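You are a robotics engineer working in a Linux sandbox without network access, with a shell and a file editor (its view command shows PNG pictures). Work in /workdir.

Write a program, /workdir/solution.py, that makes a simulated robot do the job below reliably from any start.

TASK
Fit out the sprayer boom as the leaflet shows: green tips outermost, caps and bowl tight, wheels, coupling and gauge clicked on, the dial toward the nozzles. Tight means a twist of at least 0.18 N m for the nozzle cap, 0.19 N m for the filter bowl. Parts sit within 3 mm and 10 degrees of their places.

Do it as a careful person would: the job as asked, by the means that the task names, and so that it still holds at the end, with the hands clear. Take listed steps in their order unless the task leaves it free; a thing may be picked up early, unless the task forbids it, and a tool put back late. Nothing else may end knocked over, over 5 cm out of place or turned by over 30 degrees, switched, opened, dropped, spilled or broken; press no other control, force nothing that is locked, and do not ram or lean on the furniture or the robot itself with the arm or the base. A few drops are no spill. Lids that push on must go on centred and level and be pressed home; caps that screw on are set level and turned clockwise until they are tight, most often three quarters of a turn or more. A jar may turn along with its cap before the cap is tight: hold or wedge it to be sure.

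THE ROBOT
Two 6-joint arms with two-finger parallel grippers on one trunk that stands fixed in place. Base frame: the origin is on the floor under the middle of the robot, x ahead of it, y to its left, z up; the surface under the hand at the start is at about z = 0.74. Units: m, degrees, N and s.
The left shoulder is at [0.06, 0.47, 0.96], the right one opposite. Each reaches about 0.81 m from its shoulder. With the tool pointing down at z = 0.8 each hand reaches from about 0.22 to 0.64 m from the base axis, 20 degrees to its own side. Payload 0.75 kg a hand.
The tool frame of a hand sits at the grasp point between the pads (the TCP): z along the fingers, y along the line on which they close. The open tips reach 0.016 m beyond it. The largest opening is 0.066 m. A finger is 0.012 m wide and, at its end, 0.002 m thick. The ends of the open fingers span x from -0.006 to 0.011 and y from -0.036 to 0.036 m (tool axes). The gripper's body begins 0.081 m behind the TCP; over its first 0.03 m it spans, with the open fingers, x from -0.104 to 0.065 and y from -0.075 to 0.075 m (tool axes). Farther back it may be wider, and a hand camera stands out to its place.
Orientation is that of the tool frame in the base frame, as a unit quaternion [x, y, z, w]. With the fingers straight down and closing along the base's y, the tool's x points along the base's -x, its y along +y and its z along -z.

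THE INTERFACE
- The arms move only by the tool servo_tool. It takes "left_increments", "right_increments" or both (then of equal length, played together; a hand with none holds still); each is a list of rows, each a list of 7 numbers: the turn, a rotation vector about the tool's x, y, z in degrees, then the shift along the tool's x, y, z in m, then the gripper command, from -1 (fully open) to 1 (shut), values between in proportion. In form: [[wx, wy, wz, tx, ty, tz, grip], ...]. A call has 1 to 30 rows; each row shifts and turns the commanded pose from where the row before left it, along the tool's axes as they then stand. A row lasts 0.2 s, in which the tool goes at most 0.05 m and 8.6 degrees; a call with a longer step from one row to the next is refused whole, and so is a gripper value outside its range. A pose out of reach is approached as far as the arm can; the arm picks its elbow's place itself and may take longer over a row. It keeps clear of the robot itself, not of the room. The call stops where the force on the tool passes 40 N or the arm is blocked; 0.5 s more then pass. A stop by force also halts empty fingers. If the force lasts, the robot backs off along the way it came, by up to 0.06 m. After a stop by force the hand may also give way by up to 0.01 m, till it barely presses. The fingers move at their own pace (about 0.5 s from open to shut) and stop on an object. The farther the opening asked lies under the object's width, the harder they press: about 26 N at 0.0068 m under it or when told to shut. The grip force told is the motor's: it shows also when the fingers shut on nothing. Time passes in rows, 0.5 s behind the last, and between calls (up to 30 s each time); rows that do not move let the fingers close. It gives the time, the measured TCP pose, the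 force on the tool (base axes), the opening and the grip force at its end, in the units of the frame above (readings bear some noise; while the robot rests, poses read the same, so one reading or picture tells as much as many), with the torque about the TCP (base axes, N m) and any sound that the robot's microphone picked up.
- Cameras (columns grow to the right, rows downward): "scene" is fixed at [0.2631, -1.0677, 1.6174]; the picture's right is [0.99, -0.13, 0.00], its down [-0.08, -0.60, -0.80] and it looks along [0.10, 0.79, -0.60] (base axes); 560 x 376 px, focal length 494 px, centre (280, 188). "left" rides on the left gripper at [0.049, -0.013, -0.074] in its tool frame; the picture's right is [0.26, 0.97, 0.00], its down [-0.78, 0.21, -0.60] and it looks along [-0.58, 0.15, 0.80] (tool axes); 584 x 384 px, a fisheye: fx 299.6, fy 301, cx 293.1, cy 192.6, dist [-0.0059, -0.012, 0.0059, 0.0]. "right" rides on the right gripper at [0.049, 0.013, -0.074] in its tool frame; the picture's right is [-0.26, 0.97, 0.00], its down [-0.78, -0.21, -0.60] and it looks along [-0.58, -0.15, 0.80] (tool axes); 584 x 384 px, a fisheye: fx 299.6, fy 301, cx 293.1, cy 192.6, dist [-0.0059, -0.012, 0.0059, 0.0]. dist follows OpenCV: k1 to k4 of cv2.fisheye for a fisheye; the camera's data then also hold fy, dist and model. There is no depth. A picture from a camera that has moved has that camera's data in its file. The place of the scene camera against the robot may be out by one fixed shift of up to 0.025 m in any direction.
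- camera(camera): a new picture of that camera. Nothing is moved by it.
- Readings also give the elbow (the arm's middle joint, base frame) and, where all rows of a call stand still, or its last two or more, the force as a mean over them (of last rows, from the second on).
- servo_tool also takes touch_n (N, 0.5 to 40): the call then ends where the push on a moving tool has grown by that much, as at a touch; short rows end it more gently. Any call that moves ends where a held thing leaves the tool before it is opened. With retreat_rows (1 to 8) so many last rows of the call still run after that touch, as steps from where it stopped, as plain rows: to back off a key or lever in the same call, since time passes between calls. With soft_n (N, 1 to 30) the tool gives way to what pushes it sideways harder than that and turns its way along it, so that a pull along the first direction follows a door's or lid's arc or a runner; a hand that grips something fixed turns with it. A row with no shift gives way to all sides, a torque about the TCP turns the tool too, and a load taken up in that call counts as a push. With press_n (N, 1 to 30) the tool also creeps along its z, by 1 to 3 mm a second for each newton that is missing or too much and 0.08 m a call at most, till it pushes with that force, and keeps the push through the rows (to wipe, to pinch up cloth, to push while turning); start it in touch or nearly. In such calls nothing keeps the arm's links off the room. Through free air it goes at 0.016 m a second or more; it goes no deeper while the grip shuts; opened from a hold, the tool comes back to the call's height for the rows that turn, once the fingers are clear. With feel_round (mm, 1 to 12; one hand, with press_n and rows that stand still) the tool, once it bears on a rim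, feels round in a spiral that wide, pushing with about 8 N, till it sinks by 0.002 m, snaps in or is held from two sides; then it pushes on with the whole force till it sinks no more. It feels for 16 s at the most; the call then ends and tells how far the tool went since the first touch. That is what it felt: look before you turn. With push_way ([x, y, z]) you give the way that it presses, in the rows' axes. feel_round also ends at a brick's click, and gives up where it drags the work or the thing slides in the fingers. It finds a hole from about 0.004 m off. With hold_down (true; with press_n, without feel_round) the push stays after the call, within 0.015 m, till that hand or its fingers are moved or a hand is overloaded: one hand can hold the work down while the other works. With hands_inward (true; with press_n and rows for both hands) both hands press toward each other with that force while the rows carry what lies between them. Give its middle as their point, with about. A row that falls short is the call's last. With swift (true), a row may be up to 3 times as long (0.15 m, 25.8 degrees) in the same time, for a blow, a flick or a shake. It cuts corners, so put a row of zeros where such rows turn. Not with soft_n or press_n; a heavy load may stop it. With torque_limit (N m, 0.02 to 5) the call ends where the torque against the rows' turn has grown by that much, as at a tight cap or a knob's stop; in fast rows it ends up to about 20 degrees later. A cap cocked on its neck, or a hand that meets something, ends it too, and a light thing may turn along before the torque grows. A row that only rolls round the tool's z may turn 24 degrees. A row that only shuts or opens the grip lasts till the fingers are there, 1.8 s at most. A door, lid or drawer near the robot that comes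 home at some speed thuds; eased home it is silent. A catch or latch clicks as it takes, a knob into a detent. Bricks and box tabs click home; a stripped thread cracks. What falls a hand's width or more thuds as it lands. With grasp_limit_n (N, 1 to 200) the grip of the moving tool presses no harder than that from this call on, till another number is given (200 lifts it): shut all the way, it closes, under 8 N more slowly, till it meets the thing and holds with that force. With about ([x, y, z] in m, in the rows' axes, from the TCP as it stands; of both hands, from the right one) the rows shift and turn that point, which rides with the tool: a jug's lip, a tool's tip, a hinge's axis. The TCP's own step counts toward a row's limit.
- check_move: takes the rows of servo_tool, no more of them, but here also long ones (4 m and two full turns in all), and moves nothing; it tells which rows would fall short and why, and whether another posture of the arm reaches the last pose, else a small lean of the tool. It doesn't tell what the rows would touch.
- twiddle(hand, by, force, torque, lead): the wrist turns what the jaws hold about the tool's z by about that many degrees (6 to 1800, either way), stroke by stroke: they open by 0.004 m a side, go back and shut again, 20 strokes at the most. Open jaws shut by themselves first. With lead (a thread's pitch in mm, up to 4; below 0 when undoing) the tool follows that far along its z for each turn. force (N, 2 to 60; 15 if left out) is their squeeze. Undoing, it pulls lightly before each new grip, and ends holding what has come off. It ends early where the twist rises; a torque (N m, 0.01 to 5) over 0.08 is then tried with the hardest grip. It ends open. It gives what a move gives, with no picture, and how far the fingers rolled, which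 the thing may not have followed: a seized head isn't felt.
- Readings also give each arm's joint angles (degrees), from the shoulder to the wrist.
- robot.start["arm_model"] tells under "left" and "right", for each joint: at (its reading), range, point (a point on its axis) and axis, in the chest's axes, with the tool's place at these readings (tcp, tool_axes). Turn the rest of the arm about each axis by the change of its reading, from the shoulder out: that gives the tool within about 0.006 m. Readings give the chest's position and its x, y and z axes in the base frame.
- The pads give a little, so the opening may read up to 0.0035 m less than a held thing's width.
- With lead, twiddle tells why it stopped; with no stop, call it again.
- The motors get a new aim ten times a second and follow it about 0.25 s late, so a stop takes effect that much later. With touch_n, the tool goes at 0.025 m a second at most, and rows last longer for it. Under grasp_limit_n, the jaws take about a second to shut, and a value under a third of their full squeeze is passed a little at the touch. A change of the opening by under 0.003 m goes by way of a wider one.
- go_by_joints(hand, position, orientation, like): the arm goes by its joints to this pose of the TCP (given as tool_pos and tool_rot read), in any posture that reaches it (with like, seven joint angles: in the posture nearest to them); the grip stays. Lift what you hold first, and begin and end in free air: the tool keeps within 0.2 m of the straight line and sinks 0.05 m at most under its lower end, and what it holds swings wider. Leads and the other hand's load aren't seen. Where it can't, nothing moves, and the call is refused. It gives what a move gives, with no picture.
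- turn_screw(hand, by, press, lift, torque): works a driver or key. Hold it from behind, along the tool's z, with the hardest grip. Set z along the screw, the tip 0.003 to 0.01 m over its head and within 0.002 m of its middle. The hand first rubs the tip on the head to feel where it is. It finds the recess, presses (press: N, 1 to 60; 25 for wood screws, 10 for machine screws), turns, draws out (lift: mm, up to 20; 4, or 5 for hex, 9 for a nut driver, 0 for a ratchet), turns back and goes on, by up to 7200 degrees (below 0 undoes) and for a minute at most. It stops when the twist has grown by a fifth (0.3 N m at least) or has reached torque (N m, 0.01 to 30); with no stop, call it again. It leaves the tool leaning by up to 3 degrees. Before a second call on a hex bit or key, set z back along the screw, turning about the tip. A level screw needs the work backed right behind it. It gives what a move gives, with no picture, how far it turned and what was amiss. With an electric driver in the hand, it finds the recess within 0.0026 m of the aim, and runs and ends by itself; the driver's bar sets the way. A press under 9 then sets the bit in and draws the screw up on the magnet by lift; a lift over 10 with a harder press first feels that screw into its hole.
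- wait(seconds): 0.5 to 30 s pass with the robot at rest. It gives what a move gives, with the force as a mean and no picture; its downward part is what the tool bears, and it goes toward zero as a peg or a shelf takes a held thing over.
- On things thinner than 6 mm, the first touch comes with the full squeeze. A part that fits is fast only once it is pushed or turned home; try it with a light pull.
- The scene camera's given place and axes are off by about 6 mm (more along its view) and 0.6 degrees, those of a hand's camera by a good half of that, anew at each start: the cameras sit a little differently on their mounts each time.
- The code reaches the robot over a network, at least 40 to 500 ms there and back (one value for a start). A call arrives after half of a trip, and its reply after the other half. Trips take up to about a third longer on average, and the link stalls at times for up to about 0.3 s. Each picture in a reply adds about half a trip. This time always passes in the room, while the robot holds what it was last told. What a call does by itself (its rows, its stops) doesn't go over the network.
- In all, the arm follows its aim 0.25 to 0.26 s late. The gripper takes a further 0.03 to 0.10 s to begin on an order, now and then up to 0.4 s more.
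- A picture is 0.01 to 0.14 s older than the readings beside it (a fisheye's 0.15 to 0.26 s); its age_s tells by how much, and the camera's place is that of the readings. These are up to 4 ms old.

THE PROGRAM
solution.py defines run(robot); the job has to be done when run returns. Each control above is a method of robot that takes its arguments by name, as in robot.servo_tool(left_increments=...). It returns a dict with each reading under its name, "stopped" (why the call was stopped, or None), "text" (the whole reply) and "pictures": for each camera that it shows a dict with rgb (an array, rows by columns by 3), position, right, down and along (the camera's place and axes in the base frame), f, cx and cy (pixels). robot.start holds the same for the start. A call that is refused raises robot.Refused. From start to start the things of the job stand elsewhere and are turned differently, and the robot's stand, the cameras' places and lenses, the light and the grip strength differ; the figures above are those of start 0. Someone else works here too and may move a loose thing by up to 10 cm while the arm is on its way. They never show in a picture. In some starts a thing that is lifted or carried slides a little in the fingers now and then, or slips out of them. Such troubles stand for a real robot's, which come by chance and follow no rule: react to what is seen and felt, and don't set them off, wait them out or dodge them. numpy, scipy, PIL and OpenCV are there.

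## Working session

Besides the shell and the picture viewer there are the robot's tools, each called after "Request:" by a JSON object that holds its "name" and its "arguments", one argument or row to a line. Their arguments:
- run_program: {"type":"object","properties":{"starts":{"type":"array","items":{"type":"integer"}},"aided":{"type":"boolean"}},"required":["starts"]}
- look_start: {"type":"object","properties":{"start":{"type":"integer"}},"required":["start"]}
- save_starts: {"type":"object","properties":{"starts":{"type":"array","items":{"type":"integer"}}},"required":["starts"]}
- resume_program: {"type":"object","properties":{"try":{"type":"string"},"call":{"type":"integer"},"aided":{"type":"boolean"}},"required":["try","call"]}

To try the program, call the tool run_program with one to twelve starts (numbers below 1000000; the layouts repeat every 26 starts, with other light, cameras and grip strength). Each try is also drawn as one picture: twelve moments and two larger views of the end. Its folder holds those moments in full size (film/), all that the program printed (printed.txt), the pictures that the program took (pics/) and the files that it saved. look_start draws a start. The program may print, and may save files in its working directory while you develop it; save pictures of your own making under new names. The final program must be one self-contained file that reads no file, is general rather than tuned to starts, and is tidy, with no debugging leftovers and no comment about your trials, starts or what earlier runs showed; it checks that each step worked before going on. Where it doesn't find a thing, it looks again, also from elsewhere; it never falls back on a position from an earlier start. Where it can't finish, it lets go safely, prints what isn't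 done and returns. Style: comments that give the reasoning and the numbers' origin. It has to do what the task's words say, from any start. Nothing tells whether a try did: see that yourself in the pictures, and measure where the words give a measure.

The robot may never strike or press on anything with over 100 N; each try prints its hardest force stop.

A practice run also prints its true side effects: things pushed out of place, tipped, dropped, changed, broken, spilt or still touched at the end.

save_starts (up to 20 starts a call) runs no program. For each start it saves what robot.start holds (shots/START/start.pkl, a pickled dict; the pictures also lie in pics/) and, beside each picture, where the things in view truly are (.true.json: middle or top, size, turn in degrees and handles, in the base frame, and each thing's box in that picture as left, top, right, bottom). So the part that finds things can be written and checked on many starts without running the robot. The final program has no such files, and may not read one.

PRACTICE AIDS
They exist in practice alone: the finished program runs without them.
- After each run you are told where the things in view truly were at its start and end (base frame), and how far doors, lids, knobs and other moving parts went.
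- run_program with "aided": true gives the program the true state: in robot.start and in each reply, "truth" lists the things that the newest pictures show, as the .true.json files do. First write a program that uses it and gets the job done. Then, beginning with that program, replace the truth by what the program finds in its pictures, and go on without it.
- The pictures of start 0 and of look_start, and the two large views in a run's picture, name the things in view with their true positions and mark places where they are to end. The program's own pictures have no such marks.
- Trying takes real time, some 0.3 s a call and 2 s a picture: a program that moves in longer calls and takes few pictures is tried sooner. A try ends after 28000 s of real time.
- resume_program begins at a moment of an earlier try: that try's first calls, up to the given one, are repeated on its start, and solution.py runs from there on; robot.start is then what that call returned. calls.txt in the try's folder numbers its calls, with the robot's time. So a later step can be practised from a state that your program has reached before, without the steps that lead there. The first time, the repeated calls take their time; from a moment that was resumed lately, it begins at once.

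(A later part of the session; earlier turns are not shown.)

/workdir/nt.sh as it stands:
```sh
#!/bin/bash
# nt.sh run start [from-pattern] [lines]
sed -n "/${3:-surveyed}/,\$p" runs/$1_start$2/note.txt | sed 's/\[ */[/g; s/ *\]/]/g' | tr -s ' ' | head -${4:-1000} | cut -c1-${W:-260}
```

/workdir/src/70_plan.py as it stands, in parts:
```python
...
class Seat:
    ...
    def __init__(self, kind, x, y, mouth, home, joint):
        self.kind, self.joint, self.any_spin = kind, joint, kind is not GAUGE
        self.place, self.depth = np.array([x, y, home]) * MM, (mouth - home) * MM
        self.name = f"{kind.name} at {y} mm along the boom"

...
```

```bash
cd /workdir
for s in 2 3 25; do echo == $s; ./nt.sh 011 $s | grep -E "SEAT|TROUBLE|!|RESULT|stir|shut" | cut -c1-150 | sed 's/ mm along the boom//'; ./nt.sh 011 $s | grep -E " turn |regrip|SEAT" | sed -E 's/.*turn.*Tz ([-0-9.]*) .*/\1/; s/.*regrip.* w (.*)/|w\1/; s/.*SEAT.*/#/' | tr '\n' ' '; echo; done
```

```text
== 2
[39] SEAT strainer at 50
[47] shut 19.9 21.8 pinch [-0.29 -0.99 -4.87]
[67] RESULT 0.71 [0.23 -0.14 0.01] [0.08 -0.1 0.15] TRUE [4.4 -0.9 -0.3] z[48. 77.] tilt 0 yaw -159
[67] SEAT red tip at 50
[75] shut 10.9 22.3 pinch [0.06 0.08 -3.72]
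[90] RESULT 0.52 [-0.38 -0.06 -0.93] [-0.26 0.26 -0.25] TRUE [4.9 -0.1 0.8] z[72. 94.] tilt 0 yaw -106
[90] SEAT cap at 50
[97] shut 29.3 21.8 pinch [0.42 -0.82 -4.71]
[233] RESULT 0.45 [0.33 -0.38 1.59] [-0.4 0.44 108.43] TRUE [4.3 -0.8 -0.4] z[64. 83.] tilt 0 yaw 80
[233] SEAT filter screen at 42
[240] shut 27.7 22.3 pinch [-0.02 -0.54 -3.05]
[255] RESULT 0.71 [-0.16 0.09 -2.86] [-0.34 0.2 0.17] TRUE [4.6 -1.4 0.9] z[48. 100.] tilt 0 yaw 41
[255] SEAT filter bowl at 42
[263] shut 42.1 21.9 pinch [1.57 -1.05 -3.93]
[280] shut 42.1 22.1 pinch [-0.18 -0.51 -4.65]
[421] RESULT 0.52 [0.17 -0.02 2.86] [0.31 -0.43 43.64] TRUE [4.5 -0.9 0.4] z[51. 112.] tilt 0 yaw 38
[421] SEAT valve wheel at 100
[430] shut 30.8 22.3 pinch [-0.01 0.12 -4.23]
[430] TROUBLE the valve wheel is not in the hand as it should be
[433] ! heard: thud
[434] ! heard: thud, thud
[437] TROUBLE the valve wheel is no longer where it was
[439] SEAT gauge at -32
[447] shut 49.1 21.8 pinch [0.71 -1.11 -3.11]
[457] stir foot [0.16 0.18 13.15] goal [-0. -0. 12.2] F [4.5, 4.6, -2.2] Tz 0.06 lag 0.09 0.24 w 49.1
[460] ! heard: snap
[467] ! heard: pop
[468] ! heard: snap
[469] ! heard: pop
[473] RESULT 0.56 [-0.17 0.25 1.12] [-0.61 0.49 0.89] TRUE none
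[473] SEAT coupling at 165
[482] shut 25.7 21.7 pinch [-0.68 -0.04 -3.51]
[503] shut 25.7 21.7 pinch [0.57 -1.11 -4.76]
[518] ! heard: snap
[527] RESULT 0.57 [0.31 -0.48 1.32] [-1.22 -0.49 6.61] TRUE none
# # # 0.09 |w29.6 0.07 0.07 0.07 |w40.6 -0.01 0.0 0.08 |w41.0 0.1 0.09 0.08 |w29.6 0.22 0.13 0.16 |w30.0 0.17 0.16 0.38 |w30.0 0.07 0.22 0.34 |w30.0 0.11 0.19 0.36 |w30.0 0.14 0.1 0.26 |w30.0 0.11 0.16 0.32 |w30.0 0.06 0.07 0.39 |w30.0 0.1 0.11 0.38 |w29.6 # # 0.09 |w42.1 0.08 0.09 0.08 |w42.1 0.09 0.08 0.08 |w42.1 0.1 0.05 0.07 |w42.1 0.09 0.1 0.09 |w42.1 0.1 0.07 0.09 |w42.1 0.05 0.07 0.08 |w42.1 0.08 0.04 0.1 |w42.1 0.09 0.11 0.08 |w42.1 0.07 0.06 0.02 |w41.7 0.09 0.08 0.08 |w41.0 0.1 0.09 0.1 |w41.0 # # # 
== 3
[40] SEAT strainer at 50
[48] shut 19.8 32.2 pinch [-1.62 -0.21 -5.03]
[63] RESULT 0.57 [-0.11 -0.01 0.64] [-0.1 -0.12 1.86] TRUE [6.1 3.5 -0.9] z[48. 77.] tilt 0 yaw 89
[63] SEAT red tip at 50
[71] shut 10.6 31.9 pinch [0.99 0.81 -4.52]
[86] RESULT 0.49 [-0.56 -0.29 -0.13] [-0.45 -0.41 1.25] TRUE [6.6 2.7 0.] z[72. 94.] tilt 0 yaw -112
[86] SEAT cap at 50
[94] shut 29.4 31.9 pinch [-0.45 -0.82 -3.57]
[120] ! stopped in row 1 (right hand): the held thing left the tool; the commanded pose is now the measured one
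[165] RESULT 0.66 [0.04 -0.03 2.41] [0.38 -0.6 -28.45] TRUE [6.1 3.5 -1.3] z[64. 83.] tilt 0 yaw -106
[165] SEAT filter screen at 42
[174] shut 27.1 31.8 pinch [-1.18 0.7 -4.23]
[190] RESULT 0.54 [-0.23 0.04 -2.44] [-0.25 -0.17 -0.22] TRUE [6.3 3.7 0.4] z[48. 100.] tilt 0 yaw -136
[190] SEAT filter bowl at 42
[197] shut 41.6 32.1 pinch [0.56 -0.39 -3.76]
[329] RESULT 0.44 [-0.71 -0.23 2.21] [-0.05 0.9 33.84] TRUE [6.3 3.9 1.1] z[51. 112.] tilt 0 yaw -178
[329] SEAT valve wheel at 100
[336] shut 30.4 32.0 pinch [-0.76 0.05 -4.56]
[345] stir foot [1.4 2.28 10.52] goal [-0. -0. 7.7] F [5.9, 6.4, 0.7] Tz 0.06 lag 0.14 -0.19 w 30.4
[352] stir foot [4.51 3.72 14.89] goal [-0. -0. 7.7] F [4.0, 3.6, 2.9] Tz 0.03 lag 0.06 -0.07 w 30.4
[359] stir foot [3.17 2.96 15.02] goal [-0. -0. 7.7] F [4.6, 3.6, 1.1] Tz 0.03 lag -0.63 0.11 w 30.4
[366] stir foot [3.89 3.09 14.84] goal [-0. -0. 7.7] F [5.0, 3.8, 0.2] Tz 0.03 lag -0.34 0.21 w 30.4
[373] stir foot [1.75 2.08 14.15] goal [-0. -0. 7.7] F [3.3, 2.9, 0.4] Tz 0.0 lag 0.3 -0.23 w 30.4
[374] TROUBLE the valve wheel at 100 does not go in
[377] ! heard: thud
[378] ! heard: thud, thud
[384] shut 30.4 31.8 pinch [0.54 0.35 -4.28]
[393] stir foot [0.25 1.01 9.23] goal [0. -0. 7.7] F [4.7, 4.6, -1.2] Tz 0.02 lag 0.48 -0.29 w 30.4
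[408] RESULT 0.55 [-0.62 -0.3 3.27] [1.31 -0.79 1.45] TRUE [6.5 4.2 -0.6] z[59. 80.] tilt 0 yaw 97
[408] SEAT gauge at -32
[416] shut 48.8 31.6 pinch [0.3 0.46 -4.75]
[426] ! heard: snap
[433] ! heard: pop
[439] RESULT 0.58 [-0.11 0.22 1.28] [0.07 0.72 0.97] TRUE none
[439] SEAT coupling at 165
[449] shut 26.1 32.1 pinch [0.88 0.4 -4.96]
[453] TROUBLE the boom is not where it should show
[456] ! heard: thud
[457] ! heard: thud
# # # 0.05 |w30.0 0.08 0.1 0.09 |w35.3 0.1 0.11 0.12 |w29.7 0.03 0.07 0.04 |w29.7 0.12 0.21 0.5 |w30.7 0.22 0.16 0.33 |w30.4 0.04 0.27 0.39 # # 0.08 |w41.9 0.04 0.01 0.1 |w41.9 0.1 0.0 -0.01 |w41.3 0.09 0.0 0.1 |w41.3 0.04 0.11 0.06 |w41.3 -0.03 0.09 0.06 |w41.3 0.09 0.06 0.08 |w41.3 0.11 0.11 0.08 |w41.3 0.11 0.1 0.09 |w41.3 0.1 0.12 0.11 |w41.3 0.08 0.09 0.11 |w41.3 0.09 0.09 0.13 |w41.3 # # # 
== 25
[44] SEAT strainer at 50
[52] shut 19.4 33.2 pinch [-0.81 -1.12 -4.39]
[70] RESULT 0.7 [0.1 -0.06 -0.17] [0.35 -0.24 -0.16] TRUE [4. -4.8 -0.1] z[48. 77.] tilt 0 yaw 64
[70] SEAT red tip at 50
[77] shut 10.6 33.2 pinch [0.62 1.11 -5.09]
[92] RESULT 0.37 [0.44 0.44 0.53] [-0.15 -0.04 -0.03] TRUE [3.6 -5.4 -0.6] z[72. 94.] tilt 0 yaw 36
[92] SEAT cap at 50
[96] TROUBLE the cap is no longer where it was
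[105] shut 29.3 32.7 pinch [-0.61 -0.7 -4.72]
[155] ! stopped in row 4 (left hand): the held thing left the tool; the commanded pose is now the measured one
[164] ! stopped in row 4 (left hand): the held thing left the tool; the commanded pose is now the measured one
[189] RESULT 0.48 [0.07 -0.1 2.03] [-0.36 0.15 -62.98] TRUE [3.9 -4.9 -0.9] z[64. 83.] tilt 0 yaw -169
[189] SEAT filter screen at 42
[197] shut 27.1 32.9 pinch [-0.53 -0.71 -5.54]
[218] shut 27.1 33.2 pinch [-0.27 -0.13 -4.62]
[234] RESULT 0.48 [-0.05 0.38 -3.06] [0.28 0.23 -0.02] TRUE [3.8 -6.7 1.1] z[48. 100.] tilt 0 yaw -79
[234] SEAT filter bowl at 42
[243] shut 41.0 33.0 pinch [1.23 0.21 -3.37]
[254] ! left hand out of reach, approached as far as the arm can: row 25 (row 25: the arm would meet the robot's body; short by 0.005 m and 0.0 degree
[256] ! left hand out of reach, approached as far as the arm can: row 4 (row 4: the arm would meet the robot's body; short by 0.006 m and 3.0 degrees)
[256] TROUBLE the left arm was stopped on its way
[259] TROUBLE the left arm was stopped on its way
[261] SEAT valve wheel at 100
[262] TROUBLE the left arm was stopped on its way
[265] TROUBLE the left arm was stopped on its way
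[267] SEAT gauge at -32
[268] ! left hand out of reach, approached as far as the arm can: row 10 (row 10: the arm is stretched; short by 0.021 m and 3.0 degrees)
[268] TROUBLE the left arm was stopped on its way
[272] ! left hand out of reach, approached as far as the arm can: row 8 (row 8: joint 5 at its end (1 is at the shoulder); short by 0.009 m and 2.0 de
[272] TROUBLE the left arm was stopped on its way
[273] ! left hand out of reach, approached as far as the arm can: row 25 (row 25: joint 6 at its end (1 is at the shoulder); short by 0.012 m and 3.0 
[274] ! left hand out of reach, approached as far as the arm can: row 1 (row 1: joint 6 at its end (1 is at the shoulder); short by 0.009 m and 3.0 de
[275] SEAT coupling at 165
[276] ! left hand out of reach, approached as far as the arm can: row 10 (row 10: joint 5 at its end (1 is at the shoulder); short by 0.015 m and 3.0 
[276] TROUBLE the left arm was stopped on its way
[277] ! left hand out of reach, approached as far as the arm can: row 3 (row 3: joint 5 at its end (1 is at the shoulder); short by 0.01 m and 4.0 deg
[278] ! left hand out of reach, approached as far as the arm can: row 1 (row 1: joint 5 at its end (1 is at the shoulder); short by 0.009 m and 3.0 de
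[281] TROUBLE the left arm was stopped on its way
# # # 0.11 |w40.8 0.05 0.08 0.11 |w29.8 0.05 0.07 0.15 |w29.8 0.09 0.07 0.25 |w41.3 0.03 -0.15 0.23 |w41.3 0.17 -0.12 0.18 |w39.6 0.17 -0.13 0.28 |w37.7 0.16 0.42 0.75 # # # # # 
```

```bash
cd /workdir && ls && wc -l src/* exp/e4.py
```

```text
__pycache__
a1.py
a2.py
a3.py
a4.py
a5.py
a6.py
a7.py
a8.py
b1.py
b10.py
b11.py
b12.py
b13.py
b14.py
b15.py
b16.py
b17.py
b18.py
b19.py
b2.py
b20.py
b3.py
b4.py
b5.py
b6.py
b7.py
b8.py
b9.py
boomfit.pkl
build.sh
dims.py
edit.py
exp
kin.py
lib.py
mont.py
note.txt
nt.sh
o1.txt
o2.txt
pdims.py
pics
r1.pkl
r2.pkl
runs
shots
solution.py
src
start0
up.py
v
  222 src/10_geometry.py
   78 src/20_models.py
   84 src/25_parts.py
  162 src/30_vision.py
  209 src/40_arm.py
   91 src/50_boom.py
  241 src/60_bench.py
  200 src/70_plan.py
  157 src/75_crew.py
  149 src/80_job.py
   47 exp/e4.py
 1640 total
```

```bash
cd /workdir && cat src/10_geometry.py src/20_models.py src/25_parts.py
```

```text
import copy
import itertools

import cv2
import numpy as np
from scipy.optimize import least_squares
from scipy.spatial import ConvexHull
from scipy.spatial.transform import Rotation

MM = 1e-3
DEG = np.pi / 180
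EX, EY, UP = np.eye(3)


# ---------------------------------------------------------------- geometry
# Poses are 4 x 4 matrices, in metres; angles are in radians.

def norm(v):
    return np.linalg.norm(v, axis=-1)


def unit(v):
    v = np.asarray(v, float)
    return v / np.maximum(norm(v), 1e-12)[..., None]


def level(v):
    """The horizontal share of a vector."""
    return np.asarray(v, float) * [1, 1, 0]


def rot(vector):
    return Rotation.from_rotvec(vector).as_matrix()


def rotvec(matrix):
    return Rotation.from_matrix(matrix[:3, :3]).as_rotvec()


def yaw_matrix(a):
    return np.array([[np.cos(a), -np.sin(a), 0], [np.sin(a), np.cos(a), 0], [0, 0, 1]])


def pitch_matrix(a):
    return np.array([[np.cos(a), 0, np.sin(a)], [0, 1, 0], [-np.sin(a), 0, np.cos(a)]])


def angle_between(a, b):
    return np.arccos(np.clip(unit(a) @ unit(b), -1, 1))


def swing(a, b):
    """The shortest turn that takes direction a to direction b."""
    return rot(unit(np.cross(a, b) + 1e-12 * EX) * angle_between(a, b))


def wrap(angle, period=2 * np.pi):
    return (angle + period / 2) % period - period / 2


def frame(turn=np.eye(3), place=(0, 0, 0)):
    pose = np.eye(4)
    pose[:3, :3], pose[:3, 3] = turn, place
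    return pose


def shift(offset):
    return frame(place=offset)


def raised(pose, height):
    return shift(UP * height) @ pose


def inv(pose):
    return frame(pose[:3, :3].T, -pose[:3, :3].T @ pose[:3, 3])


def apply(pose, points):
    return np.asarray(points) @ pose[:3, :3].T + pose[:3, 3]


def turn_about(point, turn):
    return frame(turn, point - turn @ point)


def grid(*axes):
    return np.stack(np.meshgrid(*axes, indexing="ij"), -1).reshape(-1, len(axes))


def spread(*deviations):
    """The information matrix of independent errors with these deviations."""
    return np.diag(1 / np.square(deviations))


# ---------------------------------------------------------------- solids

def lathe(profile, at=(0, 0, 0), axis=UP):
    """Cone faces from a profile in mm.

    The profile lists (radius, height) points, up the outside and in over the
    top; a colour between them paints the faces that follow.
    """
    faces, last, colour = [], None, None
    for entry in profile:
        if len(entry) == 3:
            colour = entry
            continue
        if last is not None:
            faces.append(("cone", np.multiply(at, MM), axis, np.multiply([*last, *entry], MM), colour))
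        last = entry
    return faces


def hull(corners, colour):
    return [("hull", np.multiply(corners, MM), colour)]


def box(xs, ys, zs, colour):
    return hull(list(itertools.product(xs, ys, zs)), colour)


class Shape:
    """A rigid thing of cone faces and convex blocks, to be seen along rays."""

    SIDE_SHADE = 0.62   # a wall's brightness against a top's, lit from above

    def __init__(self, pieces, spacing):
        cones = [p[1:] for p in pieces if p[0] == "cone"]
        self.origin, self.axis, profile, colour = (
            np.array([c[i] for c in cones], float).reshape(-1, n) for i, n in enumerate((3, 3, 4, 3)))
        self.r0, self.z0, self.r1, self.z1 = profile.T
        self.length = np.hypot(self.r1 - self.r0, self.z1 - self.z0)
        # Each face is the line n_r * r + n_z * z = offset, turned round its axis.
        self.n_r, self.n_z = (self.z1 - self.z0) / self.length, (self.r0 - self.r1) / self.length
        self.offset = self.n_r * self.r0 + self.n_z * self.z0
        self.colour = colour * self._shade(self.n_z * self.axis[:, 2])
        self.blocks = []
        edges = self._rims(spacing)
        for _, corners, paint in (p for p in pieces if p[0] == "hull"):
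            edges += self._add_block(corners, paint, spacing)
        self.points, self.tangents = (np.concatenate(e) for e in zip(*edges))
        counts = np.where(abs(self.n_r) > 0.1, np.round(self.length / spacing), 0).astype(int)
        self.limb_face = np.repeat(np.arange(len(counts)), counts)
        self.limb_share = np.concatenate([(np.arange(n) + 0.5) / max(n, 1) for n in [0, *counts]])
        self.centre = (self.points.min(0) + self.points.max(0)) / 2
        self.radius = norm(self.points - self.centre).max() + spacing

    def _shade(self, upward):
        return (self.SIDE_SHADE + (1 - self.SIDE_SHADE) * np.clip(upward, 0, 1))[:, None]

    def _rims(self, spacing):
        rims = {}
        for origin, axis, *ends in zip(self.origin, self.axis, self.r0, self.z0, self.r1, self.z1):
            for r, z in (ends[:2], ends[2:]):
                turn = np.linspace(0, 2 * np.pi, int(2 * np.pi * r / spacing), endpoint=False)
                out = np.c_[np.cos(turn), np.sin(turn), 0 * turn] @ swing(UP, axis).T
                rims[(*origin, r, z)] = (origin + z * axis + r * out, np.cross(axis, out))
        return list(rims.values())

    def _add_block(self, corners, paint, spacing):
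        body = ConvexHull(corners)
        planes = np.unique(body.equations.round(8), axis=0)
        self.blocks.append((planes, np.multiply(paint, self._shade(planes[:, 2]))))
        on_plane = abs(corners @ planes[:, :3].T + planes[:, 3]) < 1e-6
        edges = []
        for i, j in itertools.combinations(range(len(corners)), 2):
            normals = planes[on_plane[i] & on_plane[j], :3]
            if len(normals) > 1 and (normals @ normals.T).min() < 0.9:
                line = corners[j] - corners[i]
                share = np.linspace(0, 1, int(norm(line) / spacing + 0.37) + 2)[1:-1, None]
                edges.append((corners[i] + share * line, unit(line) + 0 * share))
        return edges

    def cast(self, eye, rays):
        """Depth and colour of the first face that each ray from the eye meets."""
        depth, colour = np.full(len(rays), np.inf), np.zeros((len(rays), 3))
        if len(self.r0):
            start = eye - self.origin
            z, dz = (start * self.axis).sum(1), rays @ self.axis.T
            a, b, c = 1 - dz ** 2, rays @ start.T - z * dz, (start ** 2).sum(1) - z ** 2
            k, dk, weight = self.offset - self.n_z * z, -self.n_z * dz, self.n_r ** 2 + 1e-10
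            qa, qb, qc = weight * a - dk ** 2, weight * b - k * dk, weight * c - k ** 2
            ray, face = np.nonzero((qb ** 2 > qa * qc) & (qa != 0))
            qa, qb, a, b, dz = (v[ray, face] for v in (qa, qb, a, b, dz))
            found = np.full((len(rays), len(z)), np.inf)
            for sign in (-1, 1):
                t = (sign * np.sqrt(qb ** 2 - qa * qc[face]) - qb) / qa
                out = np.sqrt(abs(a * t * t + 2 * b * t + c[face])) - self.r0[face]
                up = z[face] + t * dz - self.z0[face]
                along = up * self.n_r[face] - out * self.n_z[face]
                hit = ((t > 0) & (along >= 0) & (along <= self.length[face])
                       & (abs(out * self.n_r[face] + up * self.n_z[face]) < 1e-5))
                found[ray[hit], face[hit]] = np.minimum(found[ray[hit], face[hit]], t[hit])
            depth, colour = found.min(1), self.colour[found.argmin(1)]
        for planes, paints in self.blocks:
            closing = rays @ planes[:, :3].T + 1e-12
            t = -(planes[:, :3] @ eye + planes[:, 3]) / closing
            entries = np.where(closing < 0, t, -np.inf)
            enter, leave = entries.max(1), np.where(closing > 0, t, np.inf).min(1)
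            hit = (enter > 0) & (enter < leave) & (enter < depth)
            depth[hit], colour[hit] = enter[hit], paints[entries[hit].argmax(1)]
        return depth, colour

    def edges(self, eye):
        """Points and tangents of all rims, creases and outlines, seen from the eye."""
        i, share = self.limb_face, self.limb_share
        axis, start = self.axis[i], eye - self.origin[i]
        height = (start * axis).sum(1)
        toward = start - height[:, None] * axis
        cos = (self.offset[i] - self.n_z[i] * height) / (self.n_r[i] * norm(toward) + 1e-12)
        cos, toward = np.clip(cos, -1, 1)[:, None], unit(toward)
        dr, dz = (self.r1 - self.r0)[i, None], (self.z1 - self.z0)[i, None]
        points, tangents = [self.points], [self.tangents]
        for side in (-1, 1):
            out = cos * toward + side * np.sqrt(1 - cos ** 2) * np.cross(axis, toward)
            line = dr * out + dz * axis
            points.append(self.origin[i] + self.r0[i, None] * out + self.z0[i, None] * axis + share[:, None] * line)
            tangents.append(unit(line))
        return np.concatenate(points), np.concatenate(tangents)


# ---------------------------------------------------------------- the things
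# Sizes are in mm, measured on the parts. Colours are those of a top face in a
# picture scaled so that the bench is TABLE.

TABLE, PLATE, WHITE, STEEL = (185, 185, 185), (85, 90, 100), (240, 240, 240), (290, 290, 290)
BLACK, HOLE, FINGER, BRASS, BORE = (28, 28, 29), (4, 4, 4), (42, 42, 42), (225, 180, 85), (90, 55, 15)

TABLE_Z = 0.74
PIXEL_CENTRE = 0.5      # the given centre counts from a pixel's corner

# The boom's frame: on the bench under the plate's middle, x from the nozzles
# toward the feed pipe, y toward the coupling.
PLATE_HALF = (78.5, 194.5)
NOZZLE_X, FEED_X, VALVE_X = -37, 47, 6
NOZZLE_YS, VALVE_YS = (150, 50, -50, -150), (100, -100)
FILTER_Y, SOCKET_Y, PLUG_Y = 42, -32, 165


def about(middle, half):
    return middle - half, middle + half


def boom_shape():
    pipe_z = 32.2
    pieces = box(about(0, PLATE_HALF[0]), about(0, PLATE_HALF[1]), (0, 10), PLATE)
    pieces += box((-76.3, -63.7), about(0, 42.2), (9, 10.3), WHITE)
    for x, y in [(NOZZLE_X, y) for y in (-125, -26, 26, 125)] + [(FEED_X, 122), (FEED_X, -72)]:
        pieces += box(about(x, 14.8), about(y, 6.8), (10, 44), WHITE)
    for y in NOZZLE_YS:
        pieces += box(about(NOZZLE_X, 12.6), about(y, 11.6), (18.5, 46), BLACK)
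        pieces += lathe([BLACK, (10.4, 46), (10.4, 73.4), (7.6, 73.4), HOLE, (7.6, 47), (0, 47)], (NOZZLE_X, y, 0))
    for y in VALVE_YS:
        pieces += lathe([BLACK, (0, 7.4), (11.4, 7.4), (11.4, 15.8), (9.5, 15.8), STEEL, (9.5, 179.3), BLACK,
                         (11.4, 179.3), (11.4, 187.5), (0, 187.5)], (NOZZLE_X, 0, pipe_z), np.sign(y) * EY)
        pieces += lathe([BLACK, (8.5, NOZZLE_X), (8.5, FEED_X)], (0, y, pipe_z), EX)
        pieces += box(about(VALVE_X, 12.4), about(y, 11.5), (19.2, 49.2), BLACK)
        pieces += lathe([BRASS, (8.8, 49.2), (8.8, 56.9), (3.7, 56.9), (3.7, 68.7), (2.7, 69.7), (0, 69.7)],
                        (VALVE_X, y, 0))
    pieces += lathe([BLACK, (0, -111.7), (9.3, -111.7), (9.3, PLUG_Y)], (FEED_X, 0, pipe_z), EY)
    pieces += lathe([BLACK, (22.7, 10), (22.7, 47.2), (17.5, 47.2), (17.5, 59.4), (15.5, 59.4), HOLE, (15.5, 52),
                     (10.4, 52), (10.4, 60.4), BLACK, (0, 60.4)], (FEED_X, FILTER_Y, 0))
    pieces += lathe([BRASS, (12.2, 10), (12.2, 48), (13.1, 48), (13.1, 49.8), (10.9, 51.4), (10.9, 66.2),
                     (9.9, 67.2), (6.2, 67.2), BORE, (6.2, 50), (0, 50)], (FEED_X, SOCKET_Y, 0))
    pieces += lathe([BRASS, (12.6, 10), (12.6, 51), (6.8, 51), (6.8, 70.4), (5.3, 71.9), (0, 71.9)],
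                    (FEED_X, PLUG_Y, 0))
    return Shape(pieces, 4 * MM)


def leaflet_shape():
    """An A3 sheet that leans back by 30 degrees, with the two dark drawings of its last row."""
    def sheet(corners, front, colour):
        return hull(np.array([(x, y, z) for y, z in corners for x in (front, 1)]) @ pitch_matrix(30 * DEG).T, colour)

    return Shape(sheet(itertools.product(about(0, 210), (6, 308)), 0, STEEL)
                 + sheet(itertools.product((-194, -56), (23, 79)), -0.1, PLATE)
                 + sheet(((95, 39), (79, 68), (-43, 53), (-35, 21)), -0.1, PLATE), 6 * MM)


BOOM, LEAFLET = boom_shape(), leaflet_shape()

# The hand's frame has the tool's axes and lies midway between the fingers'
# end edges, which are 16 mm beyond the TCP and 3.5 mm toward the camera.
HAND_IN_TOOL = shift([3.5 * MM, 0, 16 * MM])
FULL_OPENING = 66 * MM

# One finger of a shut hand: a wedge whose inner face falls back by 5.5
# degrees, on a thicker root.
FINGER_WEDGE = ([(x, y, 0) for x in (-4.93, 4.93) for y in (0, 1.76)]
                + [(x, y, -53) for x in (-23.3, 15.75) for y in (5.09, 24.89)])
FINGER_ROOT = [(x, y, z) for y in (4.5, 29)
               for x, z in ((-24, -52), (16, -52), (26, -60), (27, -76), (20, -101), (-38, -101))]


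def finger_pair(corners, opening):
    return [piece for side in (1, -1)
            for piece in hull([(x, side * (y + opening / MM / 2), z) for x, y, z in corners], FINGER)]




BLUE, RED, GREEN, YELLOW, ORANGE = (75, 125, 198), (218, 60, 48), (90, 140, 65), (232, 188, 58), (228, 115, 48)
MESH, SMOKE, GREY, RIM, WOOD = (170, 170, 172), (118, 112, 102), (142, 144, 150), (275, 275, 275), (208, 180, 128)


class Kind:
    """A sort of loose thing. Its frame is under its middle as it stands, z up its axis.

    hue: the range of hues (degrees) that gives it away, or None for a dark thing.
    period: the turn about z after which it looks the same again, 0 if it is round.
    rests: (tilt, spin) in degrees of the other ways in which it can lie.
    pinch: the height at which it is gripped. grips: (spin, width) of each way to grip it.
    """

    def __init__(self, name, pieces, hue, period=0, rests=(), pinch=0, grips=()):
        self.name, self.hue, self.period, self.pinch = name, hue, period * DEG, pinch * MM
        self.shape = Shape(pieces, max(1.5 * MM, Shape(pieces, 2 * MM).radius / 18))
        self.height = self.shape.points[:, 2].max()
        self.grips = [(spin * DEG, width * MM) for spin, width in grips]
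        self.rests = [self.laid(pitch_matrix(tilt * DEG) @ yaw_matrix(spin * DEG)) for tilt, spin in [(0, 0), *rests]]

    def laid(self, turn):
        """So turned, with its middle over the origin and its lowest point at 0."""
        return frame(turn, -level(turn @ self.shape.centre) - UP * (self.shape.points @ turn[2]).min())

    def yaws(self, rest, step):
        period = self.period if abs(rest[2, 2]) > 0.99 else 2 * np.pi
        return np.linspace(0, period, max(1, round(period / step)), endpoint=False)


def all_round(width):
    return [(spin, width) for spin in range(0, 360, 12)]


def tip_kind(name, colour, hue):
    profile = [colour, (0, 0), (3.8, 0), (3.8, 5), (10, 5), (10, 7.6), (5.9, 7.6), (5.9, 20.5), (4.3, 22.2),
               (1.1, 22.2), BLACK, (0, 22.2)]
    return Kind(name, lathe(profile), hue, rests=[(107, 0), (39, 0), (180, 0)], pinch=16.5, grips=all_round(11.8))


GREEN_TIP, RED_TIP = tip_kind("green tip", GREEN, (75, 160)), tip_kind("red tip", RED, (-15, 13))
STRAINER = Kind(
    "strainer",
    lathe([BLUE, (0, 0), (7, 0), (7, 3), (6.7, 3), MESH, (6.7, 19.5), BLUE, (6.9, 19.5), (6.9, 26.3), (10.5, 26.3),
           (10.5, 28), (9.9, 28.6), (4.9, 28.6), (35, 65, 120), (4.9, 20), (0, 20)]),
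    (195, 235), rests=[(83, 0), (180, 0)], pinch=27.4, grips=all_round(21))
CAP = Kind(
    "cap",
    lathe([(90, 65, 15), (0, 16), (12, 16), (12, 0), YELLOW, (15.5, 0), (15.5, 17.7), (228, 210, 105),
           (14.5, 18.7), (6.5, 18.7), (6.5, 18), (65, 45, 15), (0, 18)])
    + box((15, 20.7), (-1.9, 1.9), (1.8, 17.3), YELLOW) + box((-20.7, -15), (-1.9, 1.9), (1.8, 17.3), YELLOW),
    (39, 68), period=180, rests=[(180, 0), (90, 45), (90, -45)], pinch=11,
    grips=[(side + spin, 31) for side in (0, 180) for spin in range(-42, 43, 14)])     # clear of the wings
SCREEN = Kind(
    "filter screen",
    lathe([BLACK, (0, 0), (10.9, 0), WHITE, (12.5, 0), (12.5, 4), (14.5, 4), (14.5, 6), (13.5, 6), MESH, (13.5, 48),
           RIM, (14.5, 48), (14.5, 52), (10.9, 52), FINGER, (0, 52)]),
    None, rests=[(90, 0)], pinch=44, grips=all_round(27))
BOWL = Kind(
    "filter bowl",
    lathe([BLACK, (0, 20), (18, 20), (18, 0), SMOKE, (22.3, 0), (22.3, 12), (21.6, 12.5), (21.6, 57), (18, 61), (0, 61)]),
    None, rests=[(90, 0), (180, 0)], pinch=47, grips=all_round(43))
WHEEL = Kind(
    "valve wheel",
    lathe([(70, 10, 8), (0, 0), (4, 0), RED, (7.5, 0), (7.5, 11.7)])
    + [piece for lobe in (0, 60, 120) for piece in hull(
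        np.array([(i * x, j * y, z) for i in (1, -1) for j in (1, -1) for z in (11.7, 20.6)
                  for x, y in ((16, 1.3), (11.35, 6.55))]) @ yaw_matrix(lobe * DEG), RED)],
    (-15, 13), period=60, rests=[(180, 0), (59, 30), (90, 30)], pinch=16.5,
    grips=[(spin, 27.5) for spin in range(0, 360, 60)])     # each finger between two lobes
GAUGE = Kind(       # the dial faces its -x
    "gauge",
    lathe([BRASS, (0, 0), (5.7, 0), (5.7, 28)])
    + lathe([FINGER, (0, -11.1), (23.5, -11.1), (25, -9.6), (25, 9.6), (23.5, 11.1), (22.4, 11.1), STEEL, (0, 11.1)],
            (0, 0, 51.3), -EX),
    None, period=360, rests=[(90, 0), (90, 180)], pinch=53, grips=[(0, 50), (180, 50), (90, 22), (270, 22)])
COUPLING = Kind(
    "coupling",
    lathe([BLACK, (0, 0), (7.3, 0), ORANGE, (13.3, 0), (13.3, 20), (10.7, 20), GREY, (10.7, 26), (7.3, 26), (7.3, 36),
           (5.2, 46), (0, 46)]),
    (12, 31), rests=[(90, 0), (106, 0)], pinch=15, grips=all_round(26.6))
RACK = Kind("rack", box(about(0, 25.5), about(0, 90), (0, 15), WOOD), (22, 48), period=180)
BLOCK = Kind("block", box(about(0, 35), about(0, 40), (0, 20), WOOD), (22, 48), period=180)
```

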